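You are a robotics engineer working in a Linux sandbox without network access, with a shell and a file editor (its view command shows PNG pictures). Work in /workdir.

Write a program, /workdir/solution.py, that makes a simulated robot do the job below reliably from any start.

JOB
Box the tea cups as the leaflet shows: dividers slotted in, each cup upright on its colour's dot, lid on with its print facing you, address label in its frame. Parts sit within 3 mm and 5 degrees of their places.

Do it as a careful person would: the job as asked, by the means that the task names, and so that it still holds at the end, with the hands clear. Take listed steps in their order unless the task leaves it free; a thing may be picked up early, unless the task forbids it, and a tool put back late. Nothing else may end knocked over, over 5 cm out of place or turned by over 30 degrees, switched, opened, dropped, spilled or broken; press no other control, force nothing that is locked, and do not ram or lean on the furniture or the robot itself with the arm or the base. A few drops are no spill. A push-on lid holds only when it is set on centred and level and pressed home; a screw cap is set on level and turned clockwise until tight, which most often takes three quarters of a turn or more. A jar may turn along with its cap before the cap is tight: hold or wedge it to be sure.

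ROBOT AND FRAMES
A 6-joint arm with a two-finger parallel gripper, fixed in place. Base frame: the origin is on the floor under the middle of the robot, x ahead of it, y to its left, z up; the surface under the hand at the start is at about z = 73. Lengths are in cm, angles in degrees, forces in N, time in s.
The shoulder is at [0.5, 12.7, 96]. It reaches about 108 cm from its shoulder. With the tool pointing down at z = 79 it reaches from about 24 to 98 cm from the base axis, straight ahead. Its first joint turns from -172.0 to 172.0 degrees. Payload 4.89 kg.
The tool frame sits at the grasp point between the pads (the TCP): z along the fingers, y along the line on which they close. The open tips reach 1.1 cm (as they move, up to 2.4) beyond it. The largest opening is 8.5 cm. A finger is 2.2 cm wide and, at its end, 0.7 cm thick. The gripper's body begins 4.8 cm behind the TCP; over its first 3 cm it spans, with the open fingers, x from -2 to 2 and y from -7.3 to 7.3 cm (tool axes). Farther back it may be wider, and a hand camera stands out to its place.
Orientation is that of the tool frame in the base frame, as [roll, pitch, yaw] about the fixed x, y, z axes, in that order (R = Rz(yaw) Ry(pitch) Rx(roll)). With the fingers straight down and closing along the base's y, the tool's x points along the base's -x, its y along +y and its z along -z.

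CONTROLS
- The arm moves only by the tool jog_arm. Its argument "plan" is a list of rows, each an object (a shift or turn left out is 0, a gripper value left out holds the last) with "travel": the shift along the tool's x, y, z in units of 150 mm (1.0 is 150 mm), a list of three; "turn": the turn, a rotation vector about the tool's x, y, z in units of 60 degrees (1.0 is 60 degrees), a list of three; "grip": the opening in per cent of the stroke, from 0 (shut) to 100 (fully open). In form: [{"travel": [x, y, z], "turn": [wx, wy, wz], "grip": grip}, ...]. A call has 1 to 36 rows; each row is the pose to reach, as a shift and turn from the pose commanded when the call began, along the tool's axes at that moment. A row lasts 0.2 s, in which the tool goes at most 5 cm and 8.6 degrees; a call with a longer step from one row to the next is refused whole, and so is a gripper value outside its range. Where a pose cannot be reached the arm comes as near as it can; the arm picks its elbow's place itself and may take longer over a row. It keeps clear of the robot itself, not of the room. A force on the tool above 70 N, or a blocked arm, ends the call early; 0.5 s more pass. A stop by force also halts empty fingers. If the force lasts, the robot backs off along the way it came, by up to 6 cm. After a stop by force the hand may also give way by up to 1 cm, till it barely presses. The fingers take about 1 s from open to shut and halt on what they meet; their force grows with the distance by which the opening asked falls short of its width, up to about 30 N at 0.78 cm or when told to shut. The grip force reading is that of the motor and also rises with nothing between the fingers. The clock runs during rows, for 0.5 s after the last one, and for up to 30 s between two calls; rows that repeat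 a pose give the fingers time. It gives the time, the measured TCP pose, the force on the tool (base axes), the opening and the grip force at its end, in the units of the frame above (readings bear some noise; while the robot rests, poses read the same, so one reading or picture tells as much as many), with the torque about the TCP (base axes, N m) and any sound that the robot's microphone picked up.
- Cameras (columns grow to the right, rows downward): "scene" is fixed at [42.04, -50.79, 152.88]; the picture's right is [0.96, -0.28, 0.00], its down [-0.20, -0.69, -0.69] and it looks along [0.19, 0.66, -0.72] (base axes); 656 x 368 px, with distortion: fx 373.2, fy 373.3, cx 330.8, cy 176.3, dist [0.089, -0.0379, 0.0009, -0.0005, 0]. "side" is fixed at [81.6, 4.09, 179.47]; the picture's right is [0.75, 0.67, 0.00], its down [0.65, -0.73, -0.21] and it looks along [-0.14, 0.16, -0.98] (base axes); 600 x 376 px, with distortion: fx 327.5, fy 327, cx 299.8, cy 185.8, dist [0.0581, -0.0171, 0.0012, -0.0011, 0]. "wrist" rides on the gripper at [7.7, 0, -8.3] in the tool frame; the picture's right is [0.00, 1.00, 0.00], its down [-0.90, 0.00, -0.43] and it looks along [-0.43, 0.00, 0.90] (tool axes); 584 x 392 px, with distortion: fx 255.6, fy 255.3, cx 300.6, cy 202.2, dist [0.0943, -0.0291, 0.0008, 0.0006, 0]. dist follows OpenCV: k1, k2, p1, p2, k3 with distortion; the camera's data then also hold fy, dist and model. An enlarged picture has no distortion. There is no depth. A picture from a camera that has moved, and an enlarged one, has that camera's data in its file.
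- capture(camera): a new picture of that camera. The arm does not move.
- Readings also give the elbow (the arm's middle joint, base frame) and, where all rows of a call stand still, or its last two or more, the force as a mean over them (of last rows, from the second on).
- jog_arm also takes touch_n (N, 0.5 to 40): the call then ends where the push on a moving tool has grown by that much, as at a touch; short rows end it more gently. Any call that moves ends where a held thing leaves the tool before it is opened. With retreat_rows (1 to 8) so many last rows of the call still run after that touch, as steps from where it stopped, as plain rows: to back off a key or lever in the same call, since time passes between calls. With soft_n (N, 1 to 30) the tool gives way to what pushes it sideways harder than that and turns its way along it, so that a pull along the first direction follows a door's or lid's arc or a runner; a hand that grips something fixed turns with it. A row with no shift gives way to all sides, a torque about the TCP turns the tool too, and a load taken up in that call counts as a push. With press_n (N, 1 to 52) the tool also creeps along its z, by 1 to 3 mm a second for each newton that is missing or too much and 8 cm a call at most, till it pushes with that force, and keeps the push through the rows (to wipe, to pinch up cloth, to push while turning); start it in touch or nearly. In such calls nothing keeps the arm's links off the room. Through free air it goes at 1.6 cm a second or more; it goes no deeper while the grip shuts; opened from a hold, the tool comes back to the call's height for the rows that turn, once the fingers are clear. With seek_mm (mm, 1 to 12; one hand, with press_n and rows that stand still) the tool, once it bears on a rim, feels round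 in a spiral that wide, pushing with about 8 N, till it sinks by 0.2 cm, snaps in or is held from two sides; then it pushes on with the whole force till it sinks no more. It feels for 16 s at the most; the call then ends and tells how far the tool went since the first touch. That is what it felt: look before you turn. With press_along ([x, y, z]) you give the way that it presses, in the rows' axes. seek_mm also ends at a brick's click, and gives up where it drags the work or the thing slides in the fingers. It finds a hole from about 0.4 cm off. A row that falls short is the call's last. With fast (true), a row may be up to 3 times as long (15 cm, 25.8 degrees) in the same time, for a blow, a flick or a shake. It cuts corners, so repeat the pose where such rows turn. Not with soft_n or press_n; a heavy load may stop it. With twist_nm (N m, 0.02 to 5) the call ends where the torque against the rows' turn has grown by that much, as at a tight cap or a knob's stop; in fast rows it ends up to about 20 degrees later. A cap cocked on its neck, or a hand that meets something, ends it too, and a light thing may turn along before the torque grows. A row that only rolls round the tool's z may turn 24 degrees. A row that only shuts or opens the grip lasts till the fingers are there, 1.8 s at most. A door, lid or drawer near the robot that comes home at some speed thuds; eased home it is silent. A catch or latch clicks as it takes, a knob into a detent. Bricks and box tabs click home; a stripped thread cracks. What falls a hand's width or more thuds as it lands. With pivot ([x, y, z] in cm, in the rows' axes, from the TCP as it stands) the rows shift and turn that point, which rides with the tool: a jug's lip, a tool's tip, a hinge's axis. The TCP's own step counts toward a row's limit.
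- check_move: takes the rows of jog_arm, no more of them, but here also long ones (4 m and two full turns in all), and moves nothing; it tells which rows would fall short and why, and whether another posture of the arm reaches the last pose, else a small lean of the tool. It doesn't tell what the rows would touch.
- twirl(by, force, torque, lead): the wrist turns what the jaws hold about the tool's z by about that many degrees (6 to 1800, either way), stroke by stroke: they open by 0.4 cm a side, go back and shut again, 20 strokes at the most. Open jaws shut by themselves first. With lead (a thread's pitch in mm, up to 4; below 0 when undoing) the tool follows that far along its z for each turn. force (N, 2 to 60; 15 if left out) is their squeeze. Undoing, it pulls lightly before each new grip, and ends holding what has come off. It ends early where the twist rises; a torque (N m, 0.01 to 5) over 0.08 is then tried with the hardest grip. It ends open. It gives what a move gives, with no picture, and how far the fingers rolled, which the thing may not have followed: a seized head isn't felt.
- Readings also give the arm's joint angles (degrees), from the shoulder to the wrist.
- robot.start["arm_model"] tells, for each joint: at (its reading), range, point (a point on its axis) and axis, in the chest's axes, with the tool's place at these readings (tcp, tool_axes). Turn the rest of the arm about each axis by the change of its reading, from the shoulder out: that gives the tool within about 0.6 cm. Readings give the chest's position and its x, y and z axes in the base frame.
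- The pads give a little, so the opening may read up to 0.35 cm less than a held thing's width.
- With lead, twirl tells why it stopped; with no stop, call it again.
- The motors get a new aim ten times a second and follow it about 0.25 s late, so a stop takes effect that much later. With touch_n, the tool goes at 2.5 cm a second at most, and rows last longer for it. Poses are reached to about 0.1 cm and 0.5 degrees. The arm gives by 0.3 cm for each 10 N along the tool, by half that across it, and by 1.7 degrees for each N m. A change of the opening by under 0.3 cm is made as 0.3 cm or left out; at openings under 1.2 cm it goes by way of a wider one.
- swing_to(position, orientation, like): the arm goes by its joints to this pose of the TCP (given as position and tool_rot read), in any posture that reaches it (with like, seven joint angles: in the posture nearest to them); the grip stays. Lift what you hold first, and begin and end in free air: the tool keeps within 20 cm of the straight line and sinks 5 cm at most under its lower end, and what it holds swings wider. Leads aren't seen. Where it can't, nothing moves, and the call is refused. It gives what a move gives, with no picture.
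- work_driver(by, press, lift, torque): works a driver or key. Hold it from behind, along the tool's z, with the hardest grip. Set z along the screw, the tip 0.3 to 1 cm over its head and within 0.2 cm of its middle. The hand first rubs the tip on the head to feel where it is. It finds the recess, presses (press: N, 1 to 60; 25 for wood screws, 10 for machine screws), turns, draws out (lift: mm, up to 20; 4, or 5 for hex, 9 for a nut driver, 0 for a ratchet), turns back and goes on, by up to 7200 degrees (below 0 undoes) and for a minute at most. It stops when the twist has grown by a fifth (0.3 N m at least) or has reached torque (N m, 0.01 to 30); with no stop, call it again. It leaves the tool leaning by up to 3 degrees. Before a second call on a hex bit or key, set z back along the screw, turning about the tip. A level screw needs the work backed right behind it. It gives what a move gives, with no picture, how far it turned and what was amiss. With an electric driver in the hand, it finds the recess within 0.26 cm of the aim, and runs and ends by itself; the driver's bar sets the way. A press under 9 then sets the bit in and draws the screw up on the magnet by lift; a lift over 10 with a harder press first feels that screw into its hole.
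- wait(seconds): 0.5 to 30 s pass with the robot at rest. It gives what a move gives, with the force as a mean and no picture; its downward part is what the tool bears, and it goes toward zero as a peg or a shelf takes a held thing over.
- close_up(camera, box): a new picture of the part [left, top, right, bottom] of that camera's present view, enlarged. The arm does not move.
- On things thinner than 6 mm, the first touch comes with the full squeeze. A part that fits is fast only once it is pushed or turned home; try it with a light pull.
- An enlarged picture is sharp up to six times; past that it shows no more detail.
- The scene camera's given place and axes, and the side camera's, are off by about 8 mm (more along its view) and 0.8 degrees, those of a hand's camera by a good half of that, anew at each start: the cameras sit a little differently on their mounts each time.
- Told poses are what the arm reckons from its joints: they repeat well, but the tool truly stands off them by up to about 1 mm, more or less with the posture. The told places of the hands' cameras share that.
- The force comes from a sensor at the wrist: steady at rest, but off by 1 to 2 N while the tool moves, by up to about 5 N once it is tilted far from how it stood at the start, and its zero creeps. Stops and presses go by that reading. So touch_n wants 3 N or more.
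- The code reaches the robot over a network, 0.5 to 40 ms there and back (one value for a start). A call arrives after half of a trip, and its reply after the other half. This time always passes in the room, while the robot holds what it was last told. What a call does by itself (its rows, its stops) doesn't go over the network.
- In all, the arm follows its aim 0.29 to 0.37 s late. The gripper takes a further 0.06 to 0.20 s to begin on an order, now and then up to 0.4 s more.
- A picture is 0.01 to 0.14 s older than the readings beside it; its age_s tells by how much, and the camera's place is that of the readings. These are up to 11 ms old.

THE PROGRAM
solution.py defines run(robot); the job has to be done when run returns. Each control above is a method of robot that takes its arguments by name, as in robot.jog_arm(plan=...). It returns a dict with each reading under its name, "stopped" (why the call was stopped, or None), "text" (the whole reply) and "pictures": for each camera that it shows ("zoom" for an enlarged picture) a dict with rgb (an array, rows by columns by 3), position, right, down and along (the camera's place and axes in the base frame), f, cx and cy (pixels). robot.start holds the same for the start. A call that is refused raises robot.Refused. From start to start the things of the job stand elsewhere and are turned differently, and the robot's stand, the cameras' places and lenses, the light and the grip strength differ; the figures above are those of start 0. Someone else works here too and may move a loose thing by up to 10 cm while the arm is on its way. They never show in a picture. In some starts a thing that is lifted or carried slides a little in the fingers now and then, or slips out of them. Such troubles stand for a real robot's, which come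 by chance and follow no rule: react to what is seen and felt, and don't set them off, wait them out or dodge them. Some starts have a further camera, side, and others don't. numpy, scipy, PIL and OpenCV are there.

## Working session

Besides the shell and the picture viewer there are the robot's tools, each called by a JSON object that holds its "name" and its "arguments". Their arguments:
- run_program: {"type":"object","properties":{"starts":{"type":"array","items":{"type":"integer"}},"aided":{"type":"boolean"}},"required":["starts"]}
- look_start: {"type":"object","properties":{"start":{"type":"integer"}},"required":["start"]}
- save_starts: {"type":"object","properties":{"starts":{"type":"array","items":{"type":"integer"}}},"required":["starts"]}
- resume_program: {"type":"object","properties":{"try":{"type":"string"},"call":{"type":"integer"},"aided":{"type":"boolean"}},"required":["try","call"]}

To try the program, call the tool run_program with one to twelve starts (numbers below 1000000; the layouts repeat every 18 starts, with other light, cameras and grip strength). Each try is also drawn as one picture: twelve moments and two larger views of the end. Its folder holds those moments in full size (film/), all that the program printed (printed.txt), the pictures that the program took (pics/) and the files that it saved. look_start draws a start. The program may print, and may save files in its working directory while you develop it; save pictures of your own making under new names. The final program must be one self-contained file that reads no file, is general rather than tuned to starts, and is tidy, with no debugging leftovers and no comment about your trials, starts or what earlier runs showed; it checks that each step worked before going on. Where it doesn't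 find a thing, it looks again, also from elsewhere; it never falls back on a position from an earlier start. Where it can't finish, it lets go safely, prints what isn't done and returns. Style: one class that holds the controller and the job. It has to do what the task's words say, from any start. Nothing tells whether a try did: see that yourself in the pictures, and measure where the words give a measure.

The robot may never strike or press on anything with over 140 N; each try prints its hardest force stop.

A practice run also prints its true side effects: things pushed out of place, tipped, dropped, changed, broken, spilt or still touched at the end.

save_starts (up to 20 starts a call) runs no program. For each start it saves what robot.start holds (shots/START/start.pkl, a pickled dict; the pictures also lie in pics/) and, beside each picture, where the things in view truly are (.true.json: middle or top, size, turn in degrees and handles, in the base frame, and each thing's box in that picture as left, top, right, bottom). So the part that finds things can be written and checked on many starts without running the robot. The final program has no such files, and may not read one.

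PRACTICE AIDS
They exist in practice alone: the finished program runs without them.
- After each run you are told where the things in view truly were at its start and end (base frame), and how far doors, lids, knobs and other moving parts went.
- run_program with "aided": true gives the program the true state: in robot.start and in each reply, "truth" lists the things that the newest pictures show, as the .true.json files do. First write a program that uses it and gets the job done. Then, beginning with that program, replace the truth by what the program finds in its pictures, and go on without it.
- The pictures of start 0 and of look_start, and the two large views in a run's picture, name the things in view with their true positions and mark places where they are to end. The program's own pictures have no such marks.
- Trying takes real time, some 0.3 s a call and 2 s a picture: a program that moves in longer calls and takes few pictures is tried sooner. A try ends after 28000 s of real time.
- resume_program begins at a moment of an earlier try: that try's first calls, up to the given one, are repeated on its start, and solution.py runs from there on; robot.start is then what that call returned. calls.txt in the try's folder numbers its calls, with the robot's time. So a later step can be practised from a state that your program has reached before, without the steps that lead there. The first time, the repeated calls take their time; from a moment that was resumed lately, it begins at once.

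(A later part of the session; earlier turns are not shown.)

{"name": "run_program", "arguments": {"starts": [63,53,130,189,121,187,110,167,157,115,146,171]}}

```text
start 63: the program ran to its end; ended at 857 s after 371 calls; force stops 0; side effects: none; picture: runs/060_start63/film.png
truly, at the start (base frame, cm): long divider middle [55.0, 23.0, 75.5], turned -90.0 degrees; short divider middle [67.5, -7.0, 75.5], turned -90.0 degrees; short divider middle [72.0, -7.0, 75.5], turned -90.0 degrees; short divider middle [76.5, -7.0, 75.5], turned -90.0 degrees; short divider middle [81.0, -7.0, 75.5], turned -90.0 degrees; blue tea cup middle [60.3, 38.1, 76.1], turned -29.0 degrees; green tea cup middle [70.0, 45.4, 76.1], turned -101.0 degrees; yellow tea cup middle [50.2, 51.5, 76.1], turned -130.0 degrees; red tea cup middle [48.7, 42.9, 76.1], turned 105.0 degrees; white tea cup middle [78.1, 48.7, 76.1], turned 99.0 degrees; yellow tea cup middle [78.5, 39.0, 76.1], turned 132.0 degrees; red tea cup middle [64.3, 55.8, 76.1], turned 40.0 degrees; white tea cup middle [94.4, 47.0, 76.1], turned 145.0 degrees; blue tea cup middle [61.7, 28.9, 76.1], turned -38.0 degrees; green tea cup middle [62.8, 47.0, 76.1], turned 101.0 degrees; gift box lid middle [56.1, -6.4, 77.8], turned -94.0 degrees
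truly, at the end (base frame, cm): long divider middle [72.4, 17.0, 76.2], turned -90.0 degrees; short divider middle [72.4, 19.5, 76.2], turned 0.0 degrees; short divider middle [72.5, 14.6, 76.2], turned 0.0 degrees; short divider middle [72.4, 24.4, 76.2], turned 0.0 degrees; short divider middle [72.5, 9.7, 76.2], turned 0.0 degrees; blue tea cup middle [70.0, 26.9, 77.3], turned -29.0 degrees; green tea cup middle [69.9, 22.0, 77.3], turned -101.0 degrees; yellow tea cup middle [74.9, 26.9, 77.3], turned -130.0 degrees; red tea cup middle [74.9, 22.0, 77.3], turned 105.0 degrees; white tea cup middle [74.9, 17.0, 77.3], turned 99.0 degrees; yellow tea cup middle [69.9, 17.1, 77.3], turned 133.0 degrees; red tea cup middle [69.9, 12.1, 77.3], turned 40.0 degrees; white tea cup middle [70.0, 7.2, 77.3], turned 139.0 degrees; blue tea cup middle [74.9, 12.1, 77.3], turned -58.0 degrees; green tea cup middle [74.9, 7.2, 77.3], turned 100.0 degrees; gift box lid middle [72.4, 17.1, 79.0], turned -90.0 degrees
!! not home cup_is_home #216
Done: the cups are boxed, the lid is on and the label is in its frame.

start 53: the program ran to its end; ended at 765 s after 354 calls; force stops 0; side effects: none; picture: runs/060_start53/film.png
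truly, at the start (base frame, cm): long divider middle [65.0, 18.0, 75.5], turned -90.0 degrees; short divider middle [77.5, -12.0, 75.5], turned -90.0 degrees; short divider middle [82.0, -12.0, 75.5], turned -90.0 degrees; short divider middle [86.5, -12.0, 75.5], turned -90.0 degrees; short divider middle [91.0, -12.0, 75.5], turned -90.0 degrees; blue tea cup middle [65.7, 40.7, 76.1], turned 31.0 degrees; green tea cup middle [63.3, 51.4, 76.1], turned 47.0 degrees; yellow tea cup middle [73.1, 46.3, 76.1], turned -59.0 degrees; red tea cup middle [59.4, 31.0, 76.1], turned -175.0 degrees; white tea cup middle [59.8, 9.4, 76.1], turned -35.0 degrees; yellow tea cup middle [71.8, 16.4, 76.1], turned 156.0 degrees; red tea cup middle [80.3, 34.0, 76.1], turned -4.0 degrees; white tea cup middle [71.8, 33.5, 76.1], turned 132.0 degrees; blue tea cup middle [85.0, 42.2, 76.1], turned -60.0 degrees; green tea cup middle [91.7, 31.5, 76.1], turned -25.0 degrees; gift box lid middle [63.8, -11.8, 77.8], turned -96.0 degrees
truly, at the end (base frame, cm): long divider middle [82.5, 12.1, 76.2], turned -90.0 degrees; short divider middle [82.6, 19.4, 76.2], turned 0.0 degrees; short divider middle [82.5, 4.7, 76.2], turned 0.0 degrees; short divider middle [82.5, 14.5, 76.2], turned 0.0 degrees; short divider middle [82.5, 9.6, 76.2], turned 0.0 degrees; blue tea cup middle [84.9, 7.1, 77.3], turned 69.0 degrees; green tea cup middle [84.8, 2.3, 77.3], turned 47.0 degrees; yellow tea cup middle [79.9, 12.1, 77.3], turned -58.0 degrees; red tea cup middle [84.9, 16.9, 77.3], turned -175.0 degrees; white tea cup middle [84.9, 12.1, 77.3], turned -35.0 degrees; yellow tea cup middle [84.9, 21.9, 77.3], turned 131.0 degrees; red tea cup middle [80.0, 7.2, 77.3], turned -5.0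 degrees; white tea cup middle [80.0, 2.3, 77.3], turned 133.0 degrees; blue tea cup middle [80.1, 21.8, 77.3], turned -60.0 degrees; green tea cup middle [80.1, 17.0, 77.3], turned -25.0 degrees; gift box lid middle [82.6, 12.1, 79.0], turned -90.0 degrees
!! take_cup #140 a blue cup is not where it was seen
!! not home cup_is_home #144
Done: the cups are boxed, the lid is on and the label is in its frame.

start 130: the program ran to its end; ended at 829 s after 388 calls; force stops 0; side effects: none; picture: runs/060_start130/film.png
truly, at the start (base frame, cm): long divider middle [65.0, 23.0, 75.5], turned -90.0 degrees; short divider middle [77.5, -7.0, 75.5], turned -90.0 degrees; short divider middle [82.0, -7.0, 75.5], turned -90.0 degrees; short divider middle [86.5, -7.0, 75.5], turned -90.0 degrees; short divider middle [91.0, -7.0, 75.5], turned -90.0 degrees; blue tea cup middle [56.6, 40.1, 76.1], turned -115.0 degrees; green tea cup middle [56.5, 31.5, 76.1], turned -55.0 degrees; yellow tea cup middle [66.0, 53.4, 76.1], turned -13.0 degrees; red tea cup middle [58.9, 20.1, 76.1], turned -171.0 degrees; white tea cup middle [84.4, 49.0, 76.1], turned 82.0 degrees; yellow tea cup middle [96.8, 39.9, 76.1], turned 89.0 degrees; red tea cup middle [70.6, 44.5, 76.1], turned 44.0 degrees; white tea cup middle [71.3, 25.1, 76.1], turned -164.0 degrees; blue tea cup middle [77.7, 37.6, 76.1], turned 83.0 degrees; green tea cup middle [63.9, 47.3, 76.1], turned -87.0 degrees; gift box lid middle [65.8, -12.0, 77.8], turned 104.0 degrees
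truly, at the end (base frame, cm): long divider middle [82.5, 17.0, 76.2], turned -90.0 degrees; short divider middle [82.6, 24.3, 76.2], turned 0.0 degrees; short divider middle [82.5, 14.6, 76.2], turned 0.0 degrees; short divider middle [82.5, 9.7, 76.2], turned 0.0 degrees; short divider middle [82.5, 19.5, 76.2], turned 0.0 degrees; blue tea cup middle [84.9, 12.2, 77.3], turned -116.0 degrees; green tea cup middle [85.0, 7.3, 77.3], turned -55.0 degrees; yellow tea cup middle [84.9, 26.7, 77.3], turned -13.0 degrees; red tea cup middle [84.9, 22.0, 77.3], turned -171.0 degrees; white tea cup middle [80.0, 7.3, 77.3], turned 81.0 degrees; yellow tea cup middle [80.0, 17.1, 77.3], turned 89.0 degrees; red tea cup middle [80.0, 12.2, 77.3], turned 44.0 degrees; white tea cup middle [84.9, 17.1, 77.3], turned -179.0 degrees; blue tea cup middle [80.0, 26.9, 77.3], turned 83.0 degrees; green tea cup middle [80.0, 22.0, 77.3], turned -87.0 degrees; gift box lid middle [82.6, 16.9, 79.0], turned -90.0 degrees
Done: the cups are boxed, the lid is on and the label is in its frame.

start 189: the program ran to its end; ended at 819 s after 382 calls; force stops 0; side effects: none; picture: runs/060_start189/film.png
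truly, at the start (base frame, cm): long divider middle [55.0, 23.0, 75.5], turned -90.0 degrees; short divider middle [67.5, -7.0, 75.5], turned -90.0 degrees; short divider middle [72.0, -7.0, 75.5], turned -90.0 degrees; short divider middle [76.5, -7.0, 75.5], turned -90.0 degrees; short divider middle [81.0, -7.0, 75.5], turned -90.0 degrees; blue tea cup middle [60.3, 38.1, 76.1], turned -29.0 degrees; green tea cup middle [70.0, 45.4, 76.1], turned -101.0 degrees; yellow tea cup middle [50.2, 51.5, 76.1], turned -130.0 degrees; red tea cup middle [48.7, 42.9, 76.1], turned 105.0 degrees; white tea cup middle [78.1, 48.8, 76.1], turned 99.0 degrees; yellow tea cup middle [78.4, 39.1, 76.1], turned 132.0 degrees; red tea cup middle [64.3, 55.9, 76.1], turned 40.0 degrees; white tea cup middle [94.4, 47.0, 76.1], turned 145.0 degrees; blue tea cup middle [61.7, 29.0, 76.1], turned -38.0 degrees; green tea cup middle [62.8, 47.1, 76.1], turned 101.0 degrees; gift box lid middle [56.1, -6.4, 77.8], turned -94.0 degrees
truly, at the end (base frame, cm): long divider middle [72.4, 17.0, 76.2], turned -90.0 degrees; short divider middle [72.4, 19.5, 76.2], turned 0.0 degrees; short divider middle [72.4, 9.7, 76.2], turned 0.0 degrees; short divider middle [72.5, 24.4, 76.2], turned 0.0 degrees; short divider middle [72.4, 14.6, 76.2], turned 0.0 degrees; blue tea cup middle [70.0, 26.9, 77.3], turned -29.0 degrees; green tea cup middle [70.1, 21.9, 77.3], turned -101.0 degrees; yellow tea cup middle [74.9, 26.9, 77.3], turned -130.0 degrees; red tea cup middle [75.0, 21.9, 77.3], turned 100.0 degrees; white tea cup middle [74.9, 17.0, 77.3], turned 99.0 degrees; yellow tea cup middle [70.0, 17.0, 77.3], turned 133.0 degrees; red tea cup middle [70.0, 12.1, 77.3], turned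 36.0 degrees; white tea cup middle [70.0, 7.3, 77.3], turned 145.0 degrees; blue tea cup middle [74.9, 12.2, 77.3], turned -58.0 degrees; green tea cup middle [75.0, 7.3, 77.3], turned 101.0 degrees; gift box lid middle [72.5, 17.1, 79.0], turned -90.0 degrees
Done: the cups are boxed, the lid is on and the label is in its frame.

start 121: the program ran to its end; ended at 876 s after 402 calls; force stops 0; side effects: none; picture: runs/060_start121/film.png
truly, at the start (base frame, cm): long divider middle [60.0, 33.0, 75.5], turned -90.0 degrees; short divider middle [72.5, 3.0, 75.5], turned -90.0 degrees; short divider middle [77.0, 3.0, 75.5], turned -90.0 degrees; short divider middle [81.5, 3.0, 75.5], turned -90.0 degrees; short divider middle [86.0, 3.0, 75.5], turned -90.0 degrees; blue tea cup middle [53.0, 35.6, 76.1], turned 82.0 degrees; green tea cup middle [62.9, 53.8, 76.1], turned 4.0 degrees; yellow tea cup middle [63.3, 65.1, 76.1], turned -143.0 degrees; red tea cup middle [66.7, 23.3, 76.1], turned -90.0 degrees; white tea cup middle [90.3, 57.6, 76.1], turned 87.0 degrees; yellow tea cup middle [66.4, 34.2, 76.1], turned 175.0 degrees; red tea cup middle [72.8, 54.0, 76.1], turned 115.0 degrees; white tea cup middle [64.5, 45.8, 76.1], turned 158.0 degrees; blue tea cup middle [83.5, 51.4, 76.1], turned -178.0 degrees; green tea cup middle [55.6, 50.4, 76.1], turned 129.0 degrees; gift box lid middle [62.0, 0.9, 77.8], turned -82.0 degrees
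truly, at the end (base frame, cm): long divider middle [77.5, 27.0, 76.2], turned -90.0 degrees; short divider middle [77.5, 24.6, 76.2], turned -180.0 degrees; short divider middle [77.4, 34.4, 76.2], turned -180.0 degrees; short divider middle [77.5, 19.7, 76.2], turned -180.0 degrees; short divider middle [77.5, 29.5, 76.2], turned 180.0 degrees; blue tea cup middle [79.9, 22.2, 77.3], turned 82.0 degrees; green tea cup middle [75.1, 31.9, 77.3], turned 4.0 degrees; yellow tea cup middle [75.0, 27.0, 77.3], turned -143.0 degrees; red tea cup middle [79.9, 32.0, 77.3], turned -110.0 degrees; white tea cup middle [75.0, 17.2, 77.3], turned 147.0 degrees; yellow tea cup middle [79.9, 36.9, 77.3], turned 161.0 degrees; red tea cup middle [75.0, 22.1, 77.3], turned 115.0 degrees; white tea cup middle [79.9, 27.0, 77.3], turned 159.0 degrees; blue tea cup middle [75.0, 36.8, 77.3], turned -178.0 degrees; green tea cup middle [79.9, 17.2, 77.3], turned 130.0 degrees; gift box lid middle [77.5, 27.1, 79.0], turned -90.0 degrees
!! slot_divider #43 a divider slipped out of the fingers
!! not home divider_is_home #46
Done: the cups are boxed, the lid is on and the label is in its frame.

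start 187: the program ran to its end; ended at 942 s after 428 calls; force stops 0; side effects: none; picture: runs/060_start187/film.png
truly, at the start (base frame, cm): long divider middle [55.0, 28.0, 75.5], turned -90.0 degrees; short divider middle [67.5, -2.0, 75.5], turned -90.0 degrees; short divider middle [72.0, -2.0, 75.5], turned -90.0 degrees; short divider middle [76.5, -2.0, 75.5], turned -90.0 degrees; short divider middle [81.0, -2.0, 75.5], turned -90.0 degrees; blue tea cup middle [82.2, 56.8, 76.1], turned 22.0 degrees; green tea cup middle [60.6, 35.5, 76.1], turned 102.0 degrees; yellow tea cup middle [61.7, 43.3, 76.1], turned 162.0 degrees; red tea cup middle [55.0, 55.6, 76.1], turned 135.0 degrees; white tea cup middle [69.4, 42.1, 76.1], turned -147.0 degrees; yellow tea cup middle [76.9, 42.1, 76.1], turned 113.0 degrees; red tea cup middle [63.7, 52.0, 76.1], turned -65.0 degrees; white tea cup middle [72.9, 50.2, 76.1], turned 74.0 degrees; blue tea cup middle [73.6, 58.0, 76.1], turned -132.0 degrees; green tea cup middle [60.8, 24.9, 76.1], turned 120.0 degrees; gift box lid middle [56.9, -4.0, 77.8], turned 87.0 degrees
truly, at the end (base frame, cm): long divider middle [72.5, 22.1, 76.2], turned -90.0 degrees; short divider middle [72.5, 19.7, 76.2], turned 0.0 degrees; short divider middle [72.5, 29.5, 76.2], turned 0.0 degrees; short divider middle [72.5, 14.7, 76.2], turned 0.0 degrees; short divider middle [72.5, 24.5, 76.2], turned 0.0 degrees; blue tea cup middle [69.9, 32.0, 77.3], turned 22.0 degrees; green tea cup middle [69.9, 27.1, 77.3], turned 102.0 degrees; yellow tea cup middle [74.9, 32.0, 77.3], turned 162.0 degrees; red tea cup middle [74.9, 27.0, 77.3], turned 135.0 degrees; white tea cup middle [75.0, 22.1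, 77.3], turned -147.0 degrees; yellow tea cup middle [69.9, 22.2, 77.3], turned 112.0 degrees; red tea cup middle [70.1, 17.2, 77.3], turned -65.0 degrees; white tea cup middle [70.1, 12.3, 77.3], turned 73.0 degrees; blue tea cup middle [74.9, 17.2, 77.3], turned -132.0 degrees; green tea cup middle [74.9, 12.3, 77.3], turned 115.0 degrees; gift box lid middle [72.6, 22.2, 79.0], turned -90.0 degrees
!! not home label_is_home #323
!! measure_label #339 the label was not found
!! not home label_is_home #342
!! measure_label #372 the label was not found
!! not home label_is_home #375
!! measure_label #391 the label was not found
!! not home label_is_home #394
!! measure_label #424 the label was not found
!! not home label_is_home #427
Stopped: the label was not found. Not done: the label.

start 110: the program ran to its end; ended at 844 s after 382 calls; force stops 0; side effects: none; picture: runs/060_start110/film.png
truly, at the start (base frame, cm): long divider middle [55.0, -22.0, 75.5], turned -90.0 degrees; short divider middle [67.5, -52.0, 75.5], turned -90.0 degrees; short divider middle [72.0, -52.0, 75.5], turned -90.0 degrees; short divider middle [76.5, -52.0, 75.5], turned -90.0 degrees; short divider middle [81.0, -52.0, 75.5], turned -90.0 degrees; blue tea cup middle [50.1, -8.4, 76.1], turned -44.0 degrees; green tea cup middle [50.2, -18.2, 76.1], turned -105.0 degrees; yellow tea cup middle [53.7, 6.2, 76.1], turned 135.0 degrees; red tea cup middle [62.6, -23.2, 76.1], turned -176.0 degrees; white tea cup middle [77.3, 0.5, 76.1], turned -9.0 degrees; yellow tea cup middle [80.1, -9.7, 76.1], turned -166.0 degrees; red tea cup middle [66.3, 6.7, 76.1], turned 167.0 degrees; white tea cup middle [90.2, 1.2, 76.1], turned -26.0 degrees;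 blue tea cup middle [73.0, -6.6, 76.1], turned -89.0 degrees; green tea cup middle [61.2, -30.7, 76.1], turned -73.0 degrees; gift box lid middle [57.1, -56.4, 77.8], turned -97.0 degrees
truly, at the end (base frame, cm): long divider middle [72.4, -28.0, 76.2], turned -90.0 degrees; short divider middle [72.4, -35.4, 76.2], turned 0.0 degrees; short divider middle [72.4, -25.5, 76.2], turned 0.0 degrees; short divider middle [72.4, -30.4, 76.2], turned 0.0 degrees; short divider middle [72.4, -20.7, 76.2], turned 0.0 degrees; blue tea cup middle [74.9, -32.9, 77.3], turned -44.0 degrees; green tea cup middle [75.0, -37.8, 77.3], turned -105.0 degrees; yellow tea cup middle [74.8, -18.2, 77.3], turned 135.0 degrees; red tea cup middle [70.0, -33.0, 77.3], turned 149.0 degrees; white tea cup middle [74.9, -28.0, 77.3], turned -9.0 degrees; yellow tea cup middle [69.9, -28.1, 77.3], turned -163.0 degrees; red tea cup middle [74.8, -23.1, 77.3], turned 170.0 degrees; white tea cup middle [70.1, -37.9, 77.3], turned -26.0 degrees; blue tea cup middle [69.9, -18.2, 77.3], turned -88.0 degrees; green tea cup middle [69.9, -23.2, 77.3], turned -77.0 degrees; gift box lid middle [72.5, -28.0, 79.0], turned -90.0 degrees
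!! put_cup #223 a yellow cup slipped out of the fingers
!! not home cup_is_home #227
!! take_cup #247 a green cup is not where it was seen
!! not home cup_is_home #251
Done: the cups are boxed, the lid is on and the label is in its frame.

start 167: the program ran to its end; ended at 1082 s after 489 calls; force stops 1, the hardest at 70 N; side effects: none; picture: runs/060_start167/film.png
truly, at the start (base frame, cm): long divider middle [50.0, 33.0, 75.5], turned -90.0 degrees; short divider middle [62.5, 3.0, 75.5], turned -90.0 degrees; short divider middle [67.0, 3.0, 75.5], turned -90.0 degrees; short divider middle [71.5, 3.0, 75.5], turned -90.0 degrees; short divider middle [76.0, 3.0, 75.5], turned -90.0 degrees; blue tea cup middle [44.8, 23.6, 76.1], turned 101.0 degrees; green tea cup middle [44.7, 45.2, 76.1], turned -65.0 degrees; yellow tea cup middle [41.8, 32.2, 76.1], turned 103.0 degrees; red tea cup middle [62.5, 55.1, 76.1], turned -151.0 degrees; white tea cup middle [71.0, 46.5, 76.1], turned 59.0 degrees; yellow tea cup middle [55.9, 24.5, 76.1], turned -129.0 degrees; red tea cup middle [59.5, 64.0, 76.1], turned -18.0 degrees; white tea cup middle [56.6, 39.0, 76.1], turned -47.0 degrees; blue tea cup middle [90.7, 52.5, 76.1], turned -51.0 degrees; green tea cup middle [54.8, 49.3, 76.1], turned -18.0 degrees; gift box lid middle [48.9, 0.7, 77.8], turned -91.0 degrees
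truly, at the end (base frame, cm): long divider middle [67.5, 27.0, 76.2], turned -90.0 degrees; short divider middle [67.5, 19.6, 76.2], turned -180.0 degrees; short divider middle [67.5, 29.5, 76.2], turned -180.0 degrees; short divider middle [67.5, 24.5, 76.2], turned 180.0 degrees; short divider middle [67.5, 34.3, 76.2], turned -180.0 degrees; blue tea cup middle [69.9, 22.1, 77.3], turned 100.0 degrees; green tea cup middle [70.1, 17.2, 77.3], turned -70.0 degrees; yellow tea cup middle [70.0, 36.7, 77.3], turned 103.0 degrees; red tea cup middle [70.0, 31.9, 77.3], turned -151.0 degrees; white tea cup middle [65.1, 17.2, 77.3], turned 48.0 degrees; yellow tea cup middle [65.1, 27.0, 77.3], turned -134.0 degrees; red tea cup middle [65.0, 22.1, 77.3], turned -15.0 degrees; white tea cup middle [69.9, 27.0, 77.3], turned -67.0 degrees; blue tea cup middle [65.0, 36.8, 77.3], turned -54.0 degrees; green tea cup middle [65.1, 31.9, 77.3], turned -17.0 degrees; gift box lid middle [67.6, 27.0, 79.0], turned -90.0 degrees
!! put_cup #200 a white cup slipped out of the fingers
!! not home cup_is_home #204
!! not home label_is_home #367
!! measure_label #391 the label was not found
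!! not home label_is_home #394
!! measure_label #425 a move ended early: stopped in row 33: the force on the tool passed its limit at 70 N (the readings are from after the stop); the commanded pose is no
!! not home label_is_home #428
!! measure_label #452 the label was not found
!! not home label_is_home #455
!! measure_label #485 the label was not found
!! not home label_is_home #488
Stopped: the label was not found. Not done: the label.

start 157: the program ran to its end; ended at 1009 s after 469 calls; force stops 0; side effects: none; picture: runs/060_start157/film.png
truly, at the start (base frame, cm): long divider middle [60.0, 33.0, 75.5], turned -90.0 degrees; short divider middle [72.5, 3.0, 75.5], turned -90.0 degrees; short divider middle [77.0, 3.0, 75.5], turned -90.0 degrees; short divider middle [81.5, 3.0, 75.5], turned -90.0 degrees; short divider middle [86.0, 3.0, 75.5], turned -90.0 degrees; blue tea cup middle [53.0, 35.6, 76.1], turned 82.0 degrees; green tea cup middle [62.9, 53.8, 76.1], turned 4.0 degrees; yellow tea cup middle [63.3, 65.1, 76.1], turned -143.0 degrees; red tea cup middle [66.7, 23.3, 76.1], turned -90.0 degrees; white tea cup middle [90.3, 57.6, 76.1], turned 87.0 degrees; yellow tea cup middle [66.4, 34.2, 76.1], turned 175.0 degrees; red tea cup middle [72.8, 54.0, 76.1], turned 115.0 degrees; white tea cup middle [64.5, 45.8, 76.1], turned 158.0 degrees; blue tea cup middle [83.5, 51.4, 76.1], turned -178.0 degrees; green tea cup middle [55.6, 50.4, 76.1], turned 129.0 degrees; gift box lid middle [62.0, 0.9, 77.8], turned -82.0 degrees
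truly, at the end (base frame, cm): long divider middle [77.5, 27.0, 76.2], turned -90.0 degrees; short divider middle [77.5, 34.3, 76.2], turned 180.0 degrees; short divider middle [77.4, 29.4, 76.2], turned 180.0 degrees; short divider middle [77.4, 24.6, 76.2], turned 180.0 degrees; short divider middle [77.4, 19.6, 76.2], turned 180.0 degrees; blue tea cup middle [79.9, 22.0, 77.3], turned 81.0 degrees; green tea cup middle [75.1, 31.9, 77.3], turned 4.0 degrees; yellow tea cup middle [75.0, 27.0, 77.3], turned -144.0 degrees; red tea cup middle [79.8, 31.9, 77.3], turned -110.0 degrees; white tea cup middle [74.9, 17.1, 77.3], turned 147.0 degrees; yellow tea cup middle [79.9, 36.8, 77.3], turned 160.0 degrees; red tea cup middle [74.9, 22.1, 77.3], turned 115.0 degrees; white tea cup middle [80.0, 27.0, 77.3], turned 159.0 degrees; blue tea cup middle [75.0, 36.8, 77.3], turned -178.0 degrees; green tea cup middle [79.9, 17.2, 77.3], turned 130.0 degrees; gift box lid middle [77.5, 27.1, 79.0], turned -90.0 degrees
!! not home label_is_home #332
!! measure_label #356 the label was not found
!! not home label_is_home #359
!! measure_label #397 the label was not found
!! not home label_is_home #400
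!! measure_label #424 the label was not found
!! not home label_is_home #427
!! measure_label #465 the label was not found
!! not home label_is_home #468
Stopped: the label was not found. Not done: the label.

start 115: the program ran to its end; ended at 721 s after 335 calls; force stops 0; side effects: none; picture: runs/060_start115/film.png
truly, at the start (base frame, cm): long divider middle [55.0, 28.0, 75.5], turned -90.0 degrees; short divider middle [67.5, -2.0, 75.5], turned -90.0 degrees; short divider middle [72.0, -2.0, 75.5], turned -90.0 degrees; short divider middle [76.5, -2.0, 75.5], turned -90.0 degrees; short divider middle [81.0, -2.0, 75.5], turned -90.0 degrees; blue tea cup middle [82.2, 56.8, 76.1], turned 22.0 degrees; green tea cup middle [60.6, 35.5, 76.1], turned 102.0 degrees; yellow tea cup middle [61.7, 43.3, 76.1], turned 162.0 degrees; red tea cup middle [55.0, 55.6, 76.1], turned 135.0 degrees; white tea cup middle [69.4, 42.1, 76.1], turned -147.0 degrees; yellow tea cup middle [76.9, 42.1, 76.1], turned 113.0 degrees; red tea cup middle [63.7, 52.0, 76.1], turned -65.0 degrees; white tea cup middle [72.9, 50.2, 76.1], turned 74.0 degrees; blue tea cup middle [73.6, 58.0, 76.1], turned -132.0 degrees; green tea cup middle [60.8, 24.9, 76.1], turned 120.0 degrees; gift box lid middle [56.9, -4.0, 77.8], turned 87.0 degrees
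truly, at the end (base frame, cm): long divider middle [72.5, 22.0, 76.2], turned -90.0 degrees; short divider middle [72.5, 14.7, 76.2], turned 0.0 degrees; short divider middle [72.6, 29.3, 76.2], turned 0.0 degrees; short divider middle [72.5, 19.5, 76.2], turned 0.0 degrees; short divider middle [72.5, 24.4, 76.2], turned 0.0 degrees; blue tea cup middle [70.0, 31.8, 77.3], turned 22.0 degrees; green tea cup middle [70.0, 26.9, 77.3], turned 102.0 degrees; yellow tea cup middle [74.9, 31.9, 77.3], turned 162.0 degrees; red tea cup middle [74.9, 27.0, 77.3], turned 135.0 degrees; white tea cup middle [74.9, 22.0, 77.3], turned -147.0 degrees; yellow tea cup middle [70.0, 22.0, 77.3], turned 113.0 degrees; red tea cup middle [70.1, 17.1, 77.3], turned -65.0 degrees; white tea cup middle [70.0, 12.2, 77.3], turned 74.0 degrees; blue tea cup middle [74.9, 17.2, 77.3], turned -132.0 degrees; green tea cup middle [75.0, 12.2, 77.3], turned 114.0 degrees; gift box lid middle [72.6, 22.1, 79.0], turned -90.0 degrees
Done: the cups are boxed, the lid is on and the label is in its frame.

start 146: the program ran to its end; ended at 761 s after 346 calls; force stops 0; side effects: none; picture: runs/060_start146/film.png
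truly, at the start (base frame, cm): long divider middle [55.0, -22.0, 75.5], turned -90.0 degrees; short divider middle [67.5, -52.0, 75.5], turned -90.0 degrees; short divider middle [72.0, -52.0, 75.5], turned -90.0 degrees; short divider middle [76.5, -52.0, 75.5], turned -90.0 degrees; short divider middle [81.0, -52.0, 75.5], turned -90.0 degrees; blue tea cup middle [50.1, -8.4, 76.1], turned -44.0 degrees; green tea cup middle [50.2, -18.2, 76.1], turned -105.0 degrees; yellow tea cup middle [53.7, 6.2, 76.1], turned 135.0 degrees; red tea cup middle [62.6, -23.2, 76.1], turned -176.0 degrees; white tea cup middle [77.3, 0.5, 76.1], turned -9.0 degrees; yellow tea cup middle [80.1, -9.7, 76.1], turned -166.0 degrees; red tea cup middle [66.3, 6.7, 76.1], turned 167.0 degrees; white tea cup middle [90.2, 1.2, 76.1], turned -26.0 degrees; blue tea cup middle [73.0, -6.6, 76.1], turned -89.0 degrees; green tea cup middle [61.2, -30.7, 76.1], turned -73.0 degrees; gift box lid middle [57.1, -56.4, 77.8], turned -97.0 degrees
truly, at the end (base frame, cm): long divider middle [72.5, -28.0, 76.2], turned -90.0 degrees; short divider middle [72.5, -25.6, 76.2], turned 0.0 degrees; short divider middle [72.5, -35.3, 76.2], turned 0.0 degrees; short divider middle [72.4, -30.4, 76.2], turned 0.0 degrees; short divider middle [72.5, -20.6, 76.2], turned 0.0 degrees; blue tea cup middle [75.0, -32.8, 77.3], turned -45.0 degrees; green tea cup middle [75.0, -37.7, 77.3], turned -104.0 degrees; yellow tea cup middle [74.9, -18.1, 77.3], turned 135.0 degrees; red tea cup middle [70.1, -32.9, 77.3], turned 155.0 degrees; white tea cup middle [74.9, -28.0, 77.3], turned -9.0 degrees; yellow tea cup middle [70.0, -28.1, 77.3], turned -151.0 degrees; red tea cup middle [74.9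, -23.1, 77.3], turned 167.0 degrees; white tea cup middle [70.0, -37.7, 77.3], turned -26.0 degrees; blue tea cup middle [70.0, -18.1, 77.3], turned -88.0 degrees; green tea cup middle [70.1, -23.0, 77.3], turned -83.0 degrees; gift box lid middle [72.5, -27.9, 79.0], turned -90.0 degrees
Done: the cups are boxed, the lid is on and the label is in its frame.

start 171: the program ran to its end; ended at 1153 s after 528 calls; force stops 0; side effects: none; picture: runs/060_start171/film.png
truly, at the start (base frame, cm): long divider middle [55.0, 23.0, 75.5], turned -90.0 degrees; short divider middle [67.5, -7.0, 75.5], turned -90.0 degrees; short divider middle [72.0, -7.0, 75.5], turned -90.0 degrees; short divider middle [76.5, -7.0, 75.5], turned -90.0 degrees; short divider middle [81.0, -7.0, 75.5], turned -90.0 degrees; blue tea cup middle [60.3, 38.1, 76.1], turned -29.0 degrees; green tea cup middle [70.0, 45.4, 76.1], turned -101.0 degrees; yellow tea cup middle [50.2, 51.5, 76.1], turned -130.0 degrees; red tea cup middle [48.7, 42.9, 76.1], turned 105.0 degrees; white tea cup middle [78.1, 48.7, 76.1], turned 99.0 degrees; yellow tea cup middle [78.5, 39.0, 76.1], turned 132.0 degrees; red tea cup middle [64.3, 55.8, 76.1], turned 40.0 degrees; white tea cup middle [94.4, 47.0, 76.1], turned 145.0 degrees; blue tea cup middle [61.7, 28.9, 76.1], turned -38.0 degrees; green tea cup middle [62.8, 47.0, 76.1], turned 101.0 degrees; gift box lid middle [56.1, -6.4, 77.8], turned -94.0 degrees
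truly, at the end (base frame, cm): long divider middle [72.6, 17.0, 76.2], turned -90.0 degrees; short divider middle [72.5, 19.5, 76.2], turned 0.0 degrees; short divider middle [72.5, 24.3, 76.2], turned 0.0 degrees; short divider middle [72.6, 14.5, 76.2], turned 0.0 degrees; short divider middle [72.5, 9.7, 76.2], turned 0.0 degrees; blue tea cup middle [70.1, 26.8, 77.3], turned -29.0 degrees; green tea cup middle [70.1, 21.9, 77.3], turned -101.0 degrees; yellow tea cup middle [75.0, 26.8, 77.3], turned -130.0 degrees; red tea cup middle [74.9, 21.9, 77.3], turned 105.0 degrees; white tea cup middle [74.9, 17.1, 77.3], turned 99.0 degrees; yellow tea cup middle [70.1, 17.0, 77.3], turned 133.0 degrees; red tea cup middle [70.1, 12.2, 77.3], turned 40.0 degrees; white tea cup middle [70.0, 7.3, 77.3], turned 150.0 degrees; blue tea cup middle [75.1, 12.1, 77.3], turned -58.0 degrees; green tea cup middle [75.0, 7.2, 77.3], turned 99.0 degrees; gift box lid middle [72.6, 17.1, 79.0], turned -90.0 degrees
!! slot_divider #74 a divider slipped out of the fingers
!! not home divider_is_home #77
!! slot_divider #100 a divider slipped out of the fingers
!! not home divider_is_home #103
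!! not home label_is_home #399
!! measure_label #431 the label was not found
!! not home label_is_home #434
!! measure_label #464 the label was not found
!! not home label_is_home #467
!! measure_label #491 the label was not found
!! not home label_is_home #494
!! measure_label #524 the label was not found
!! not home label_is_home #527
Stopped: the label was not found. Not done: the label.
```

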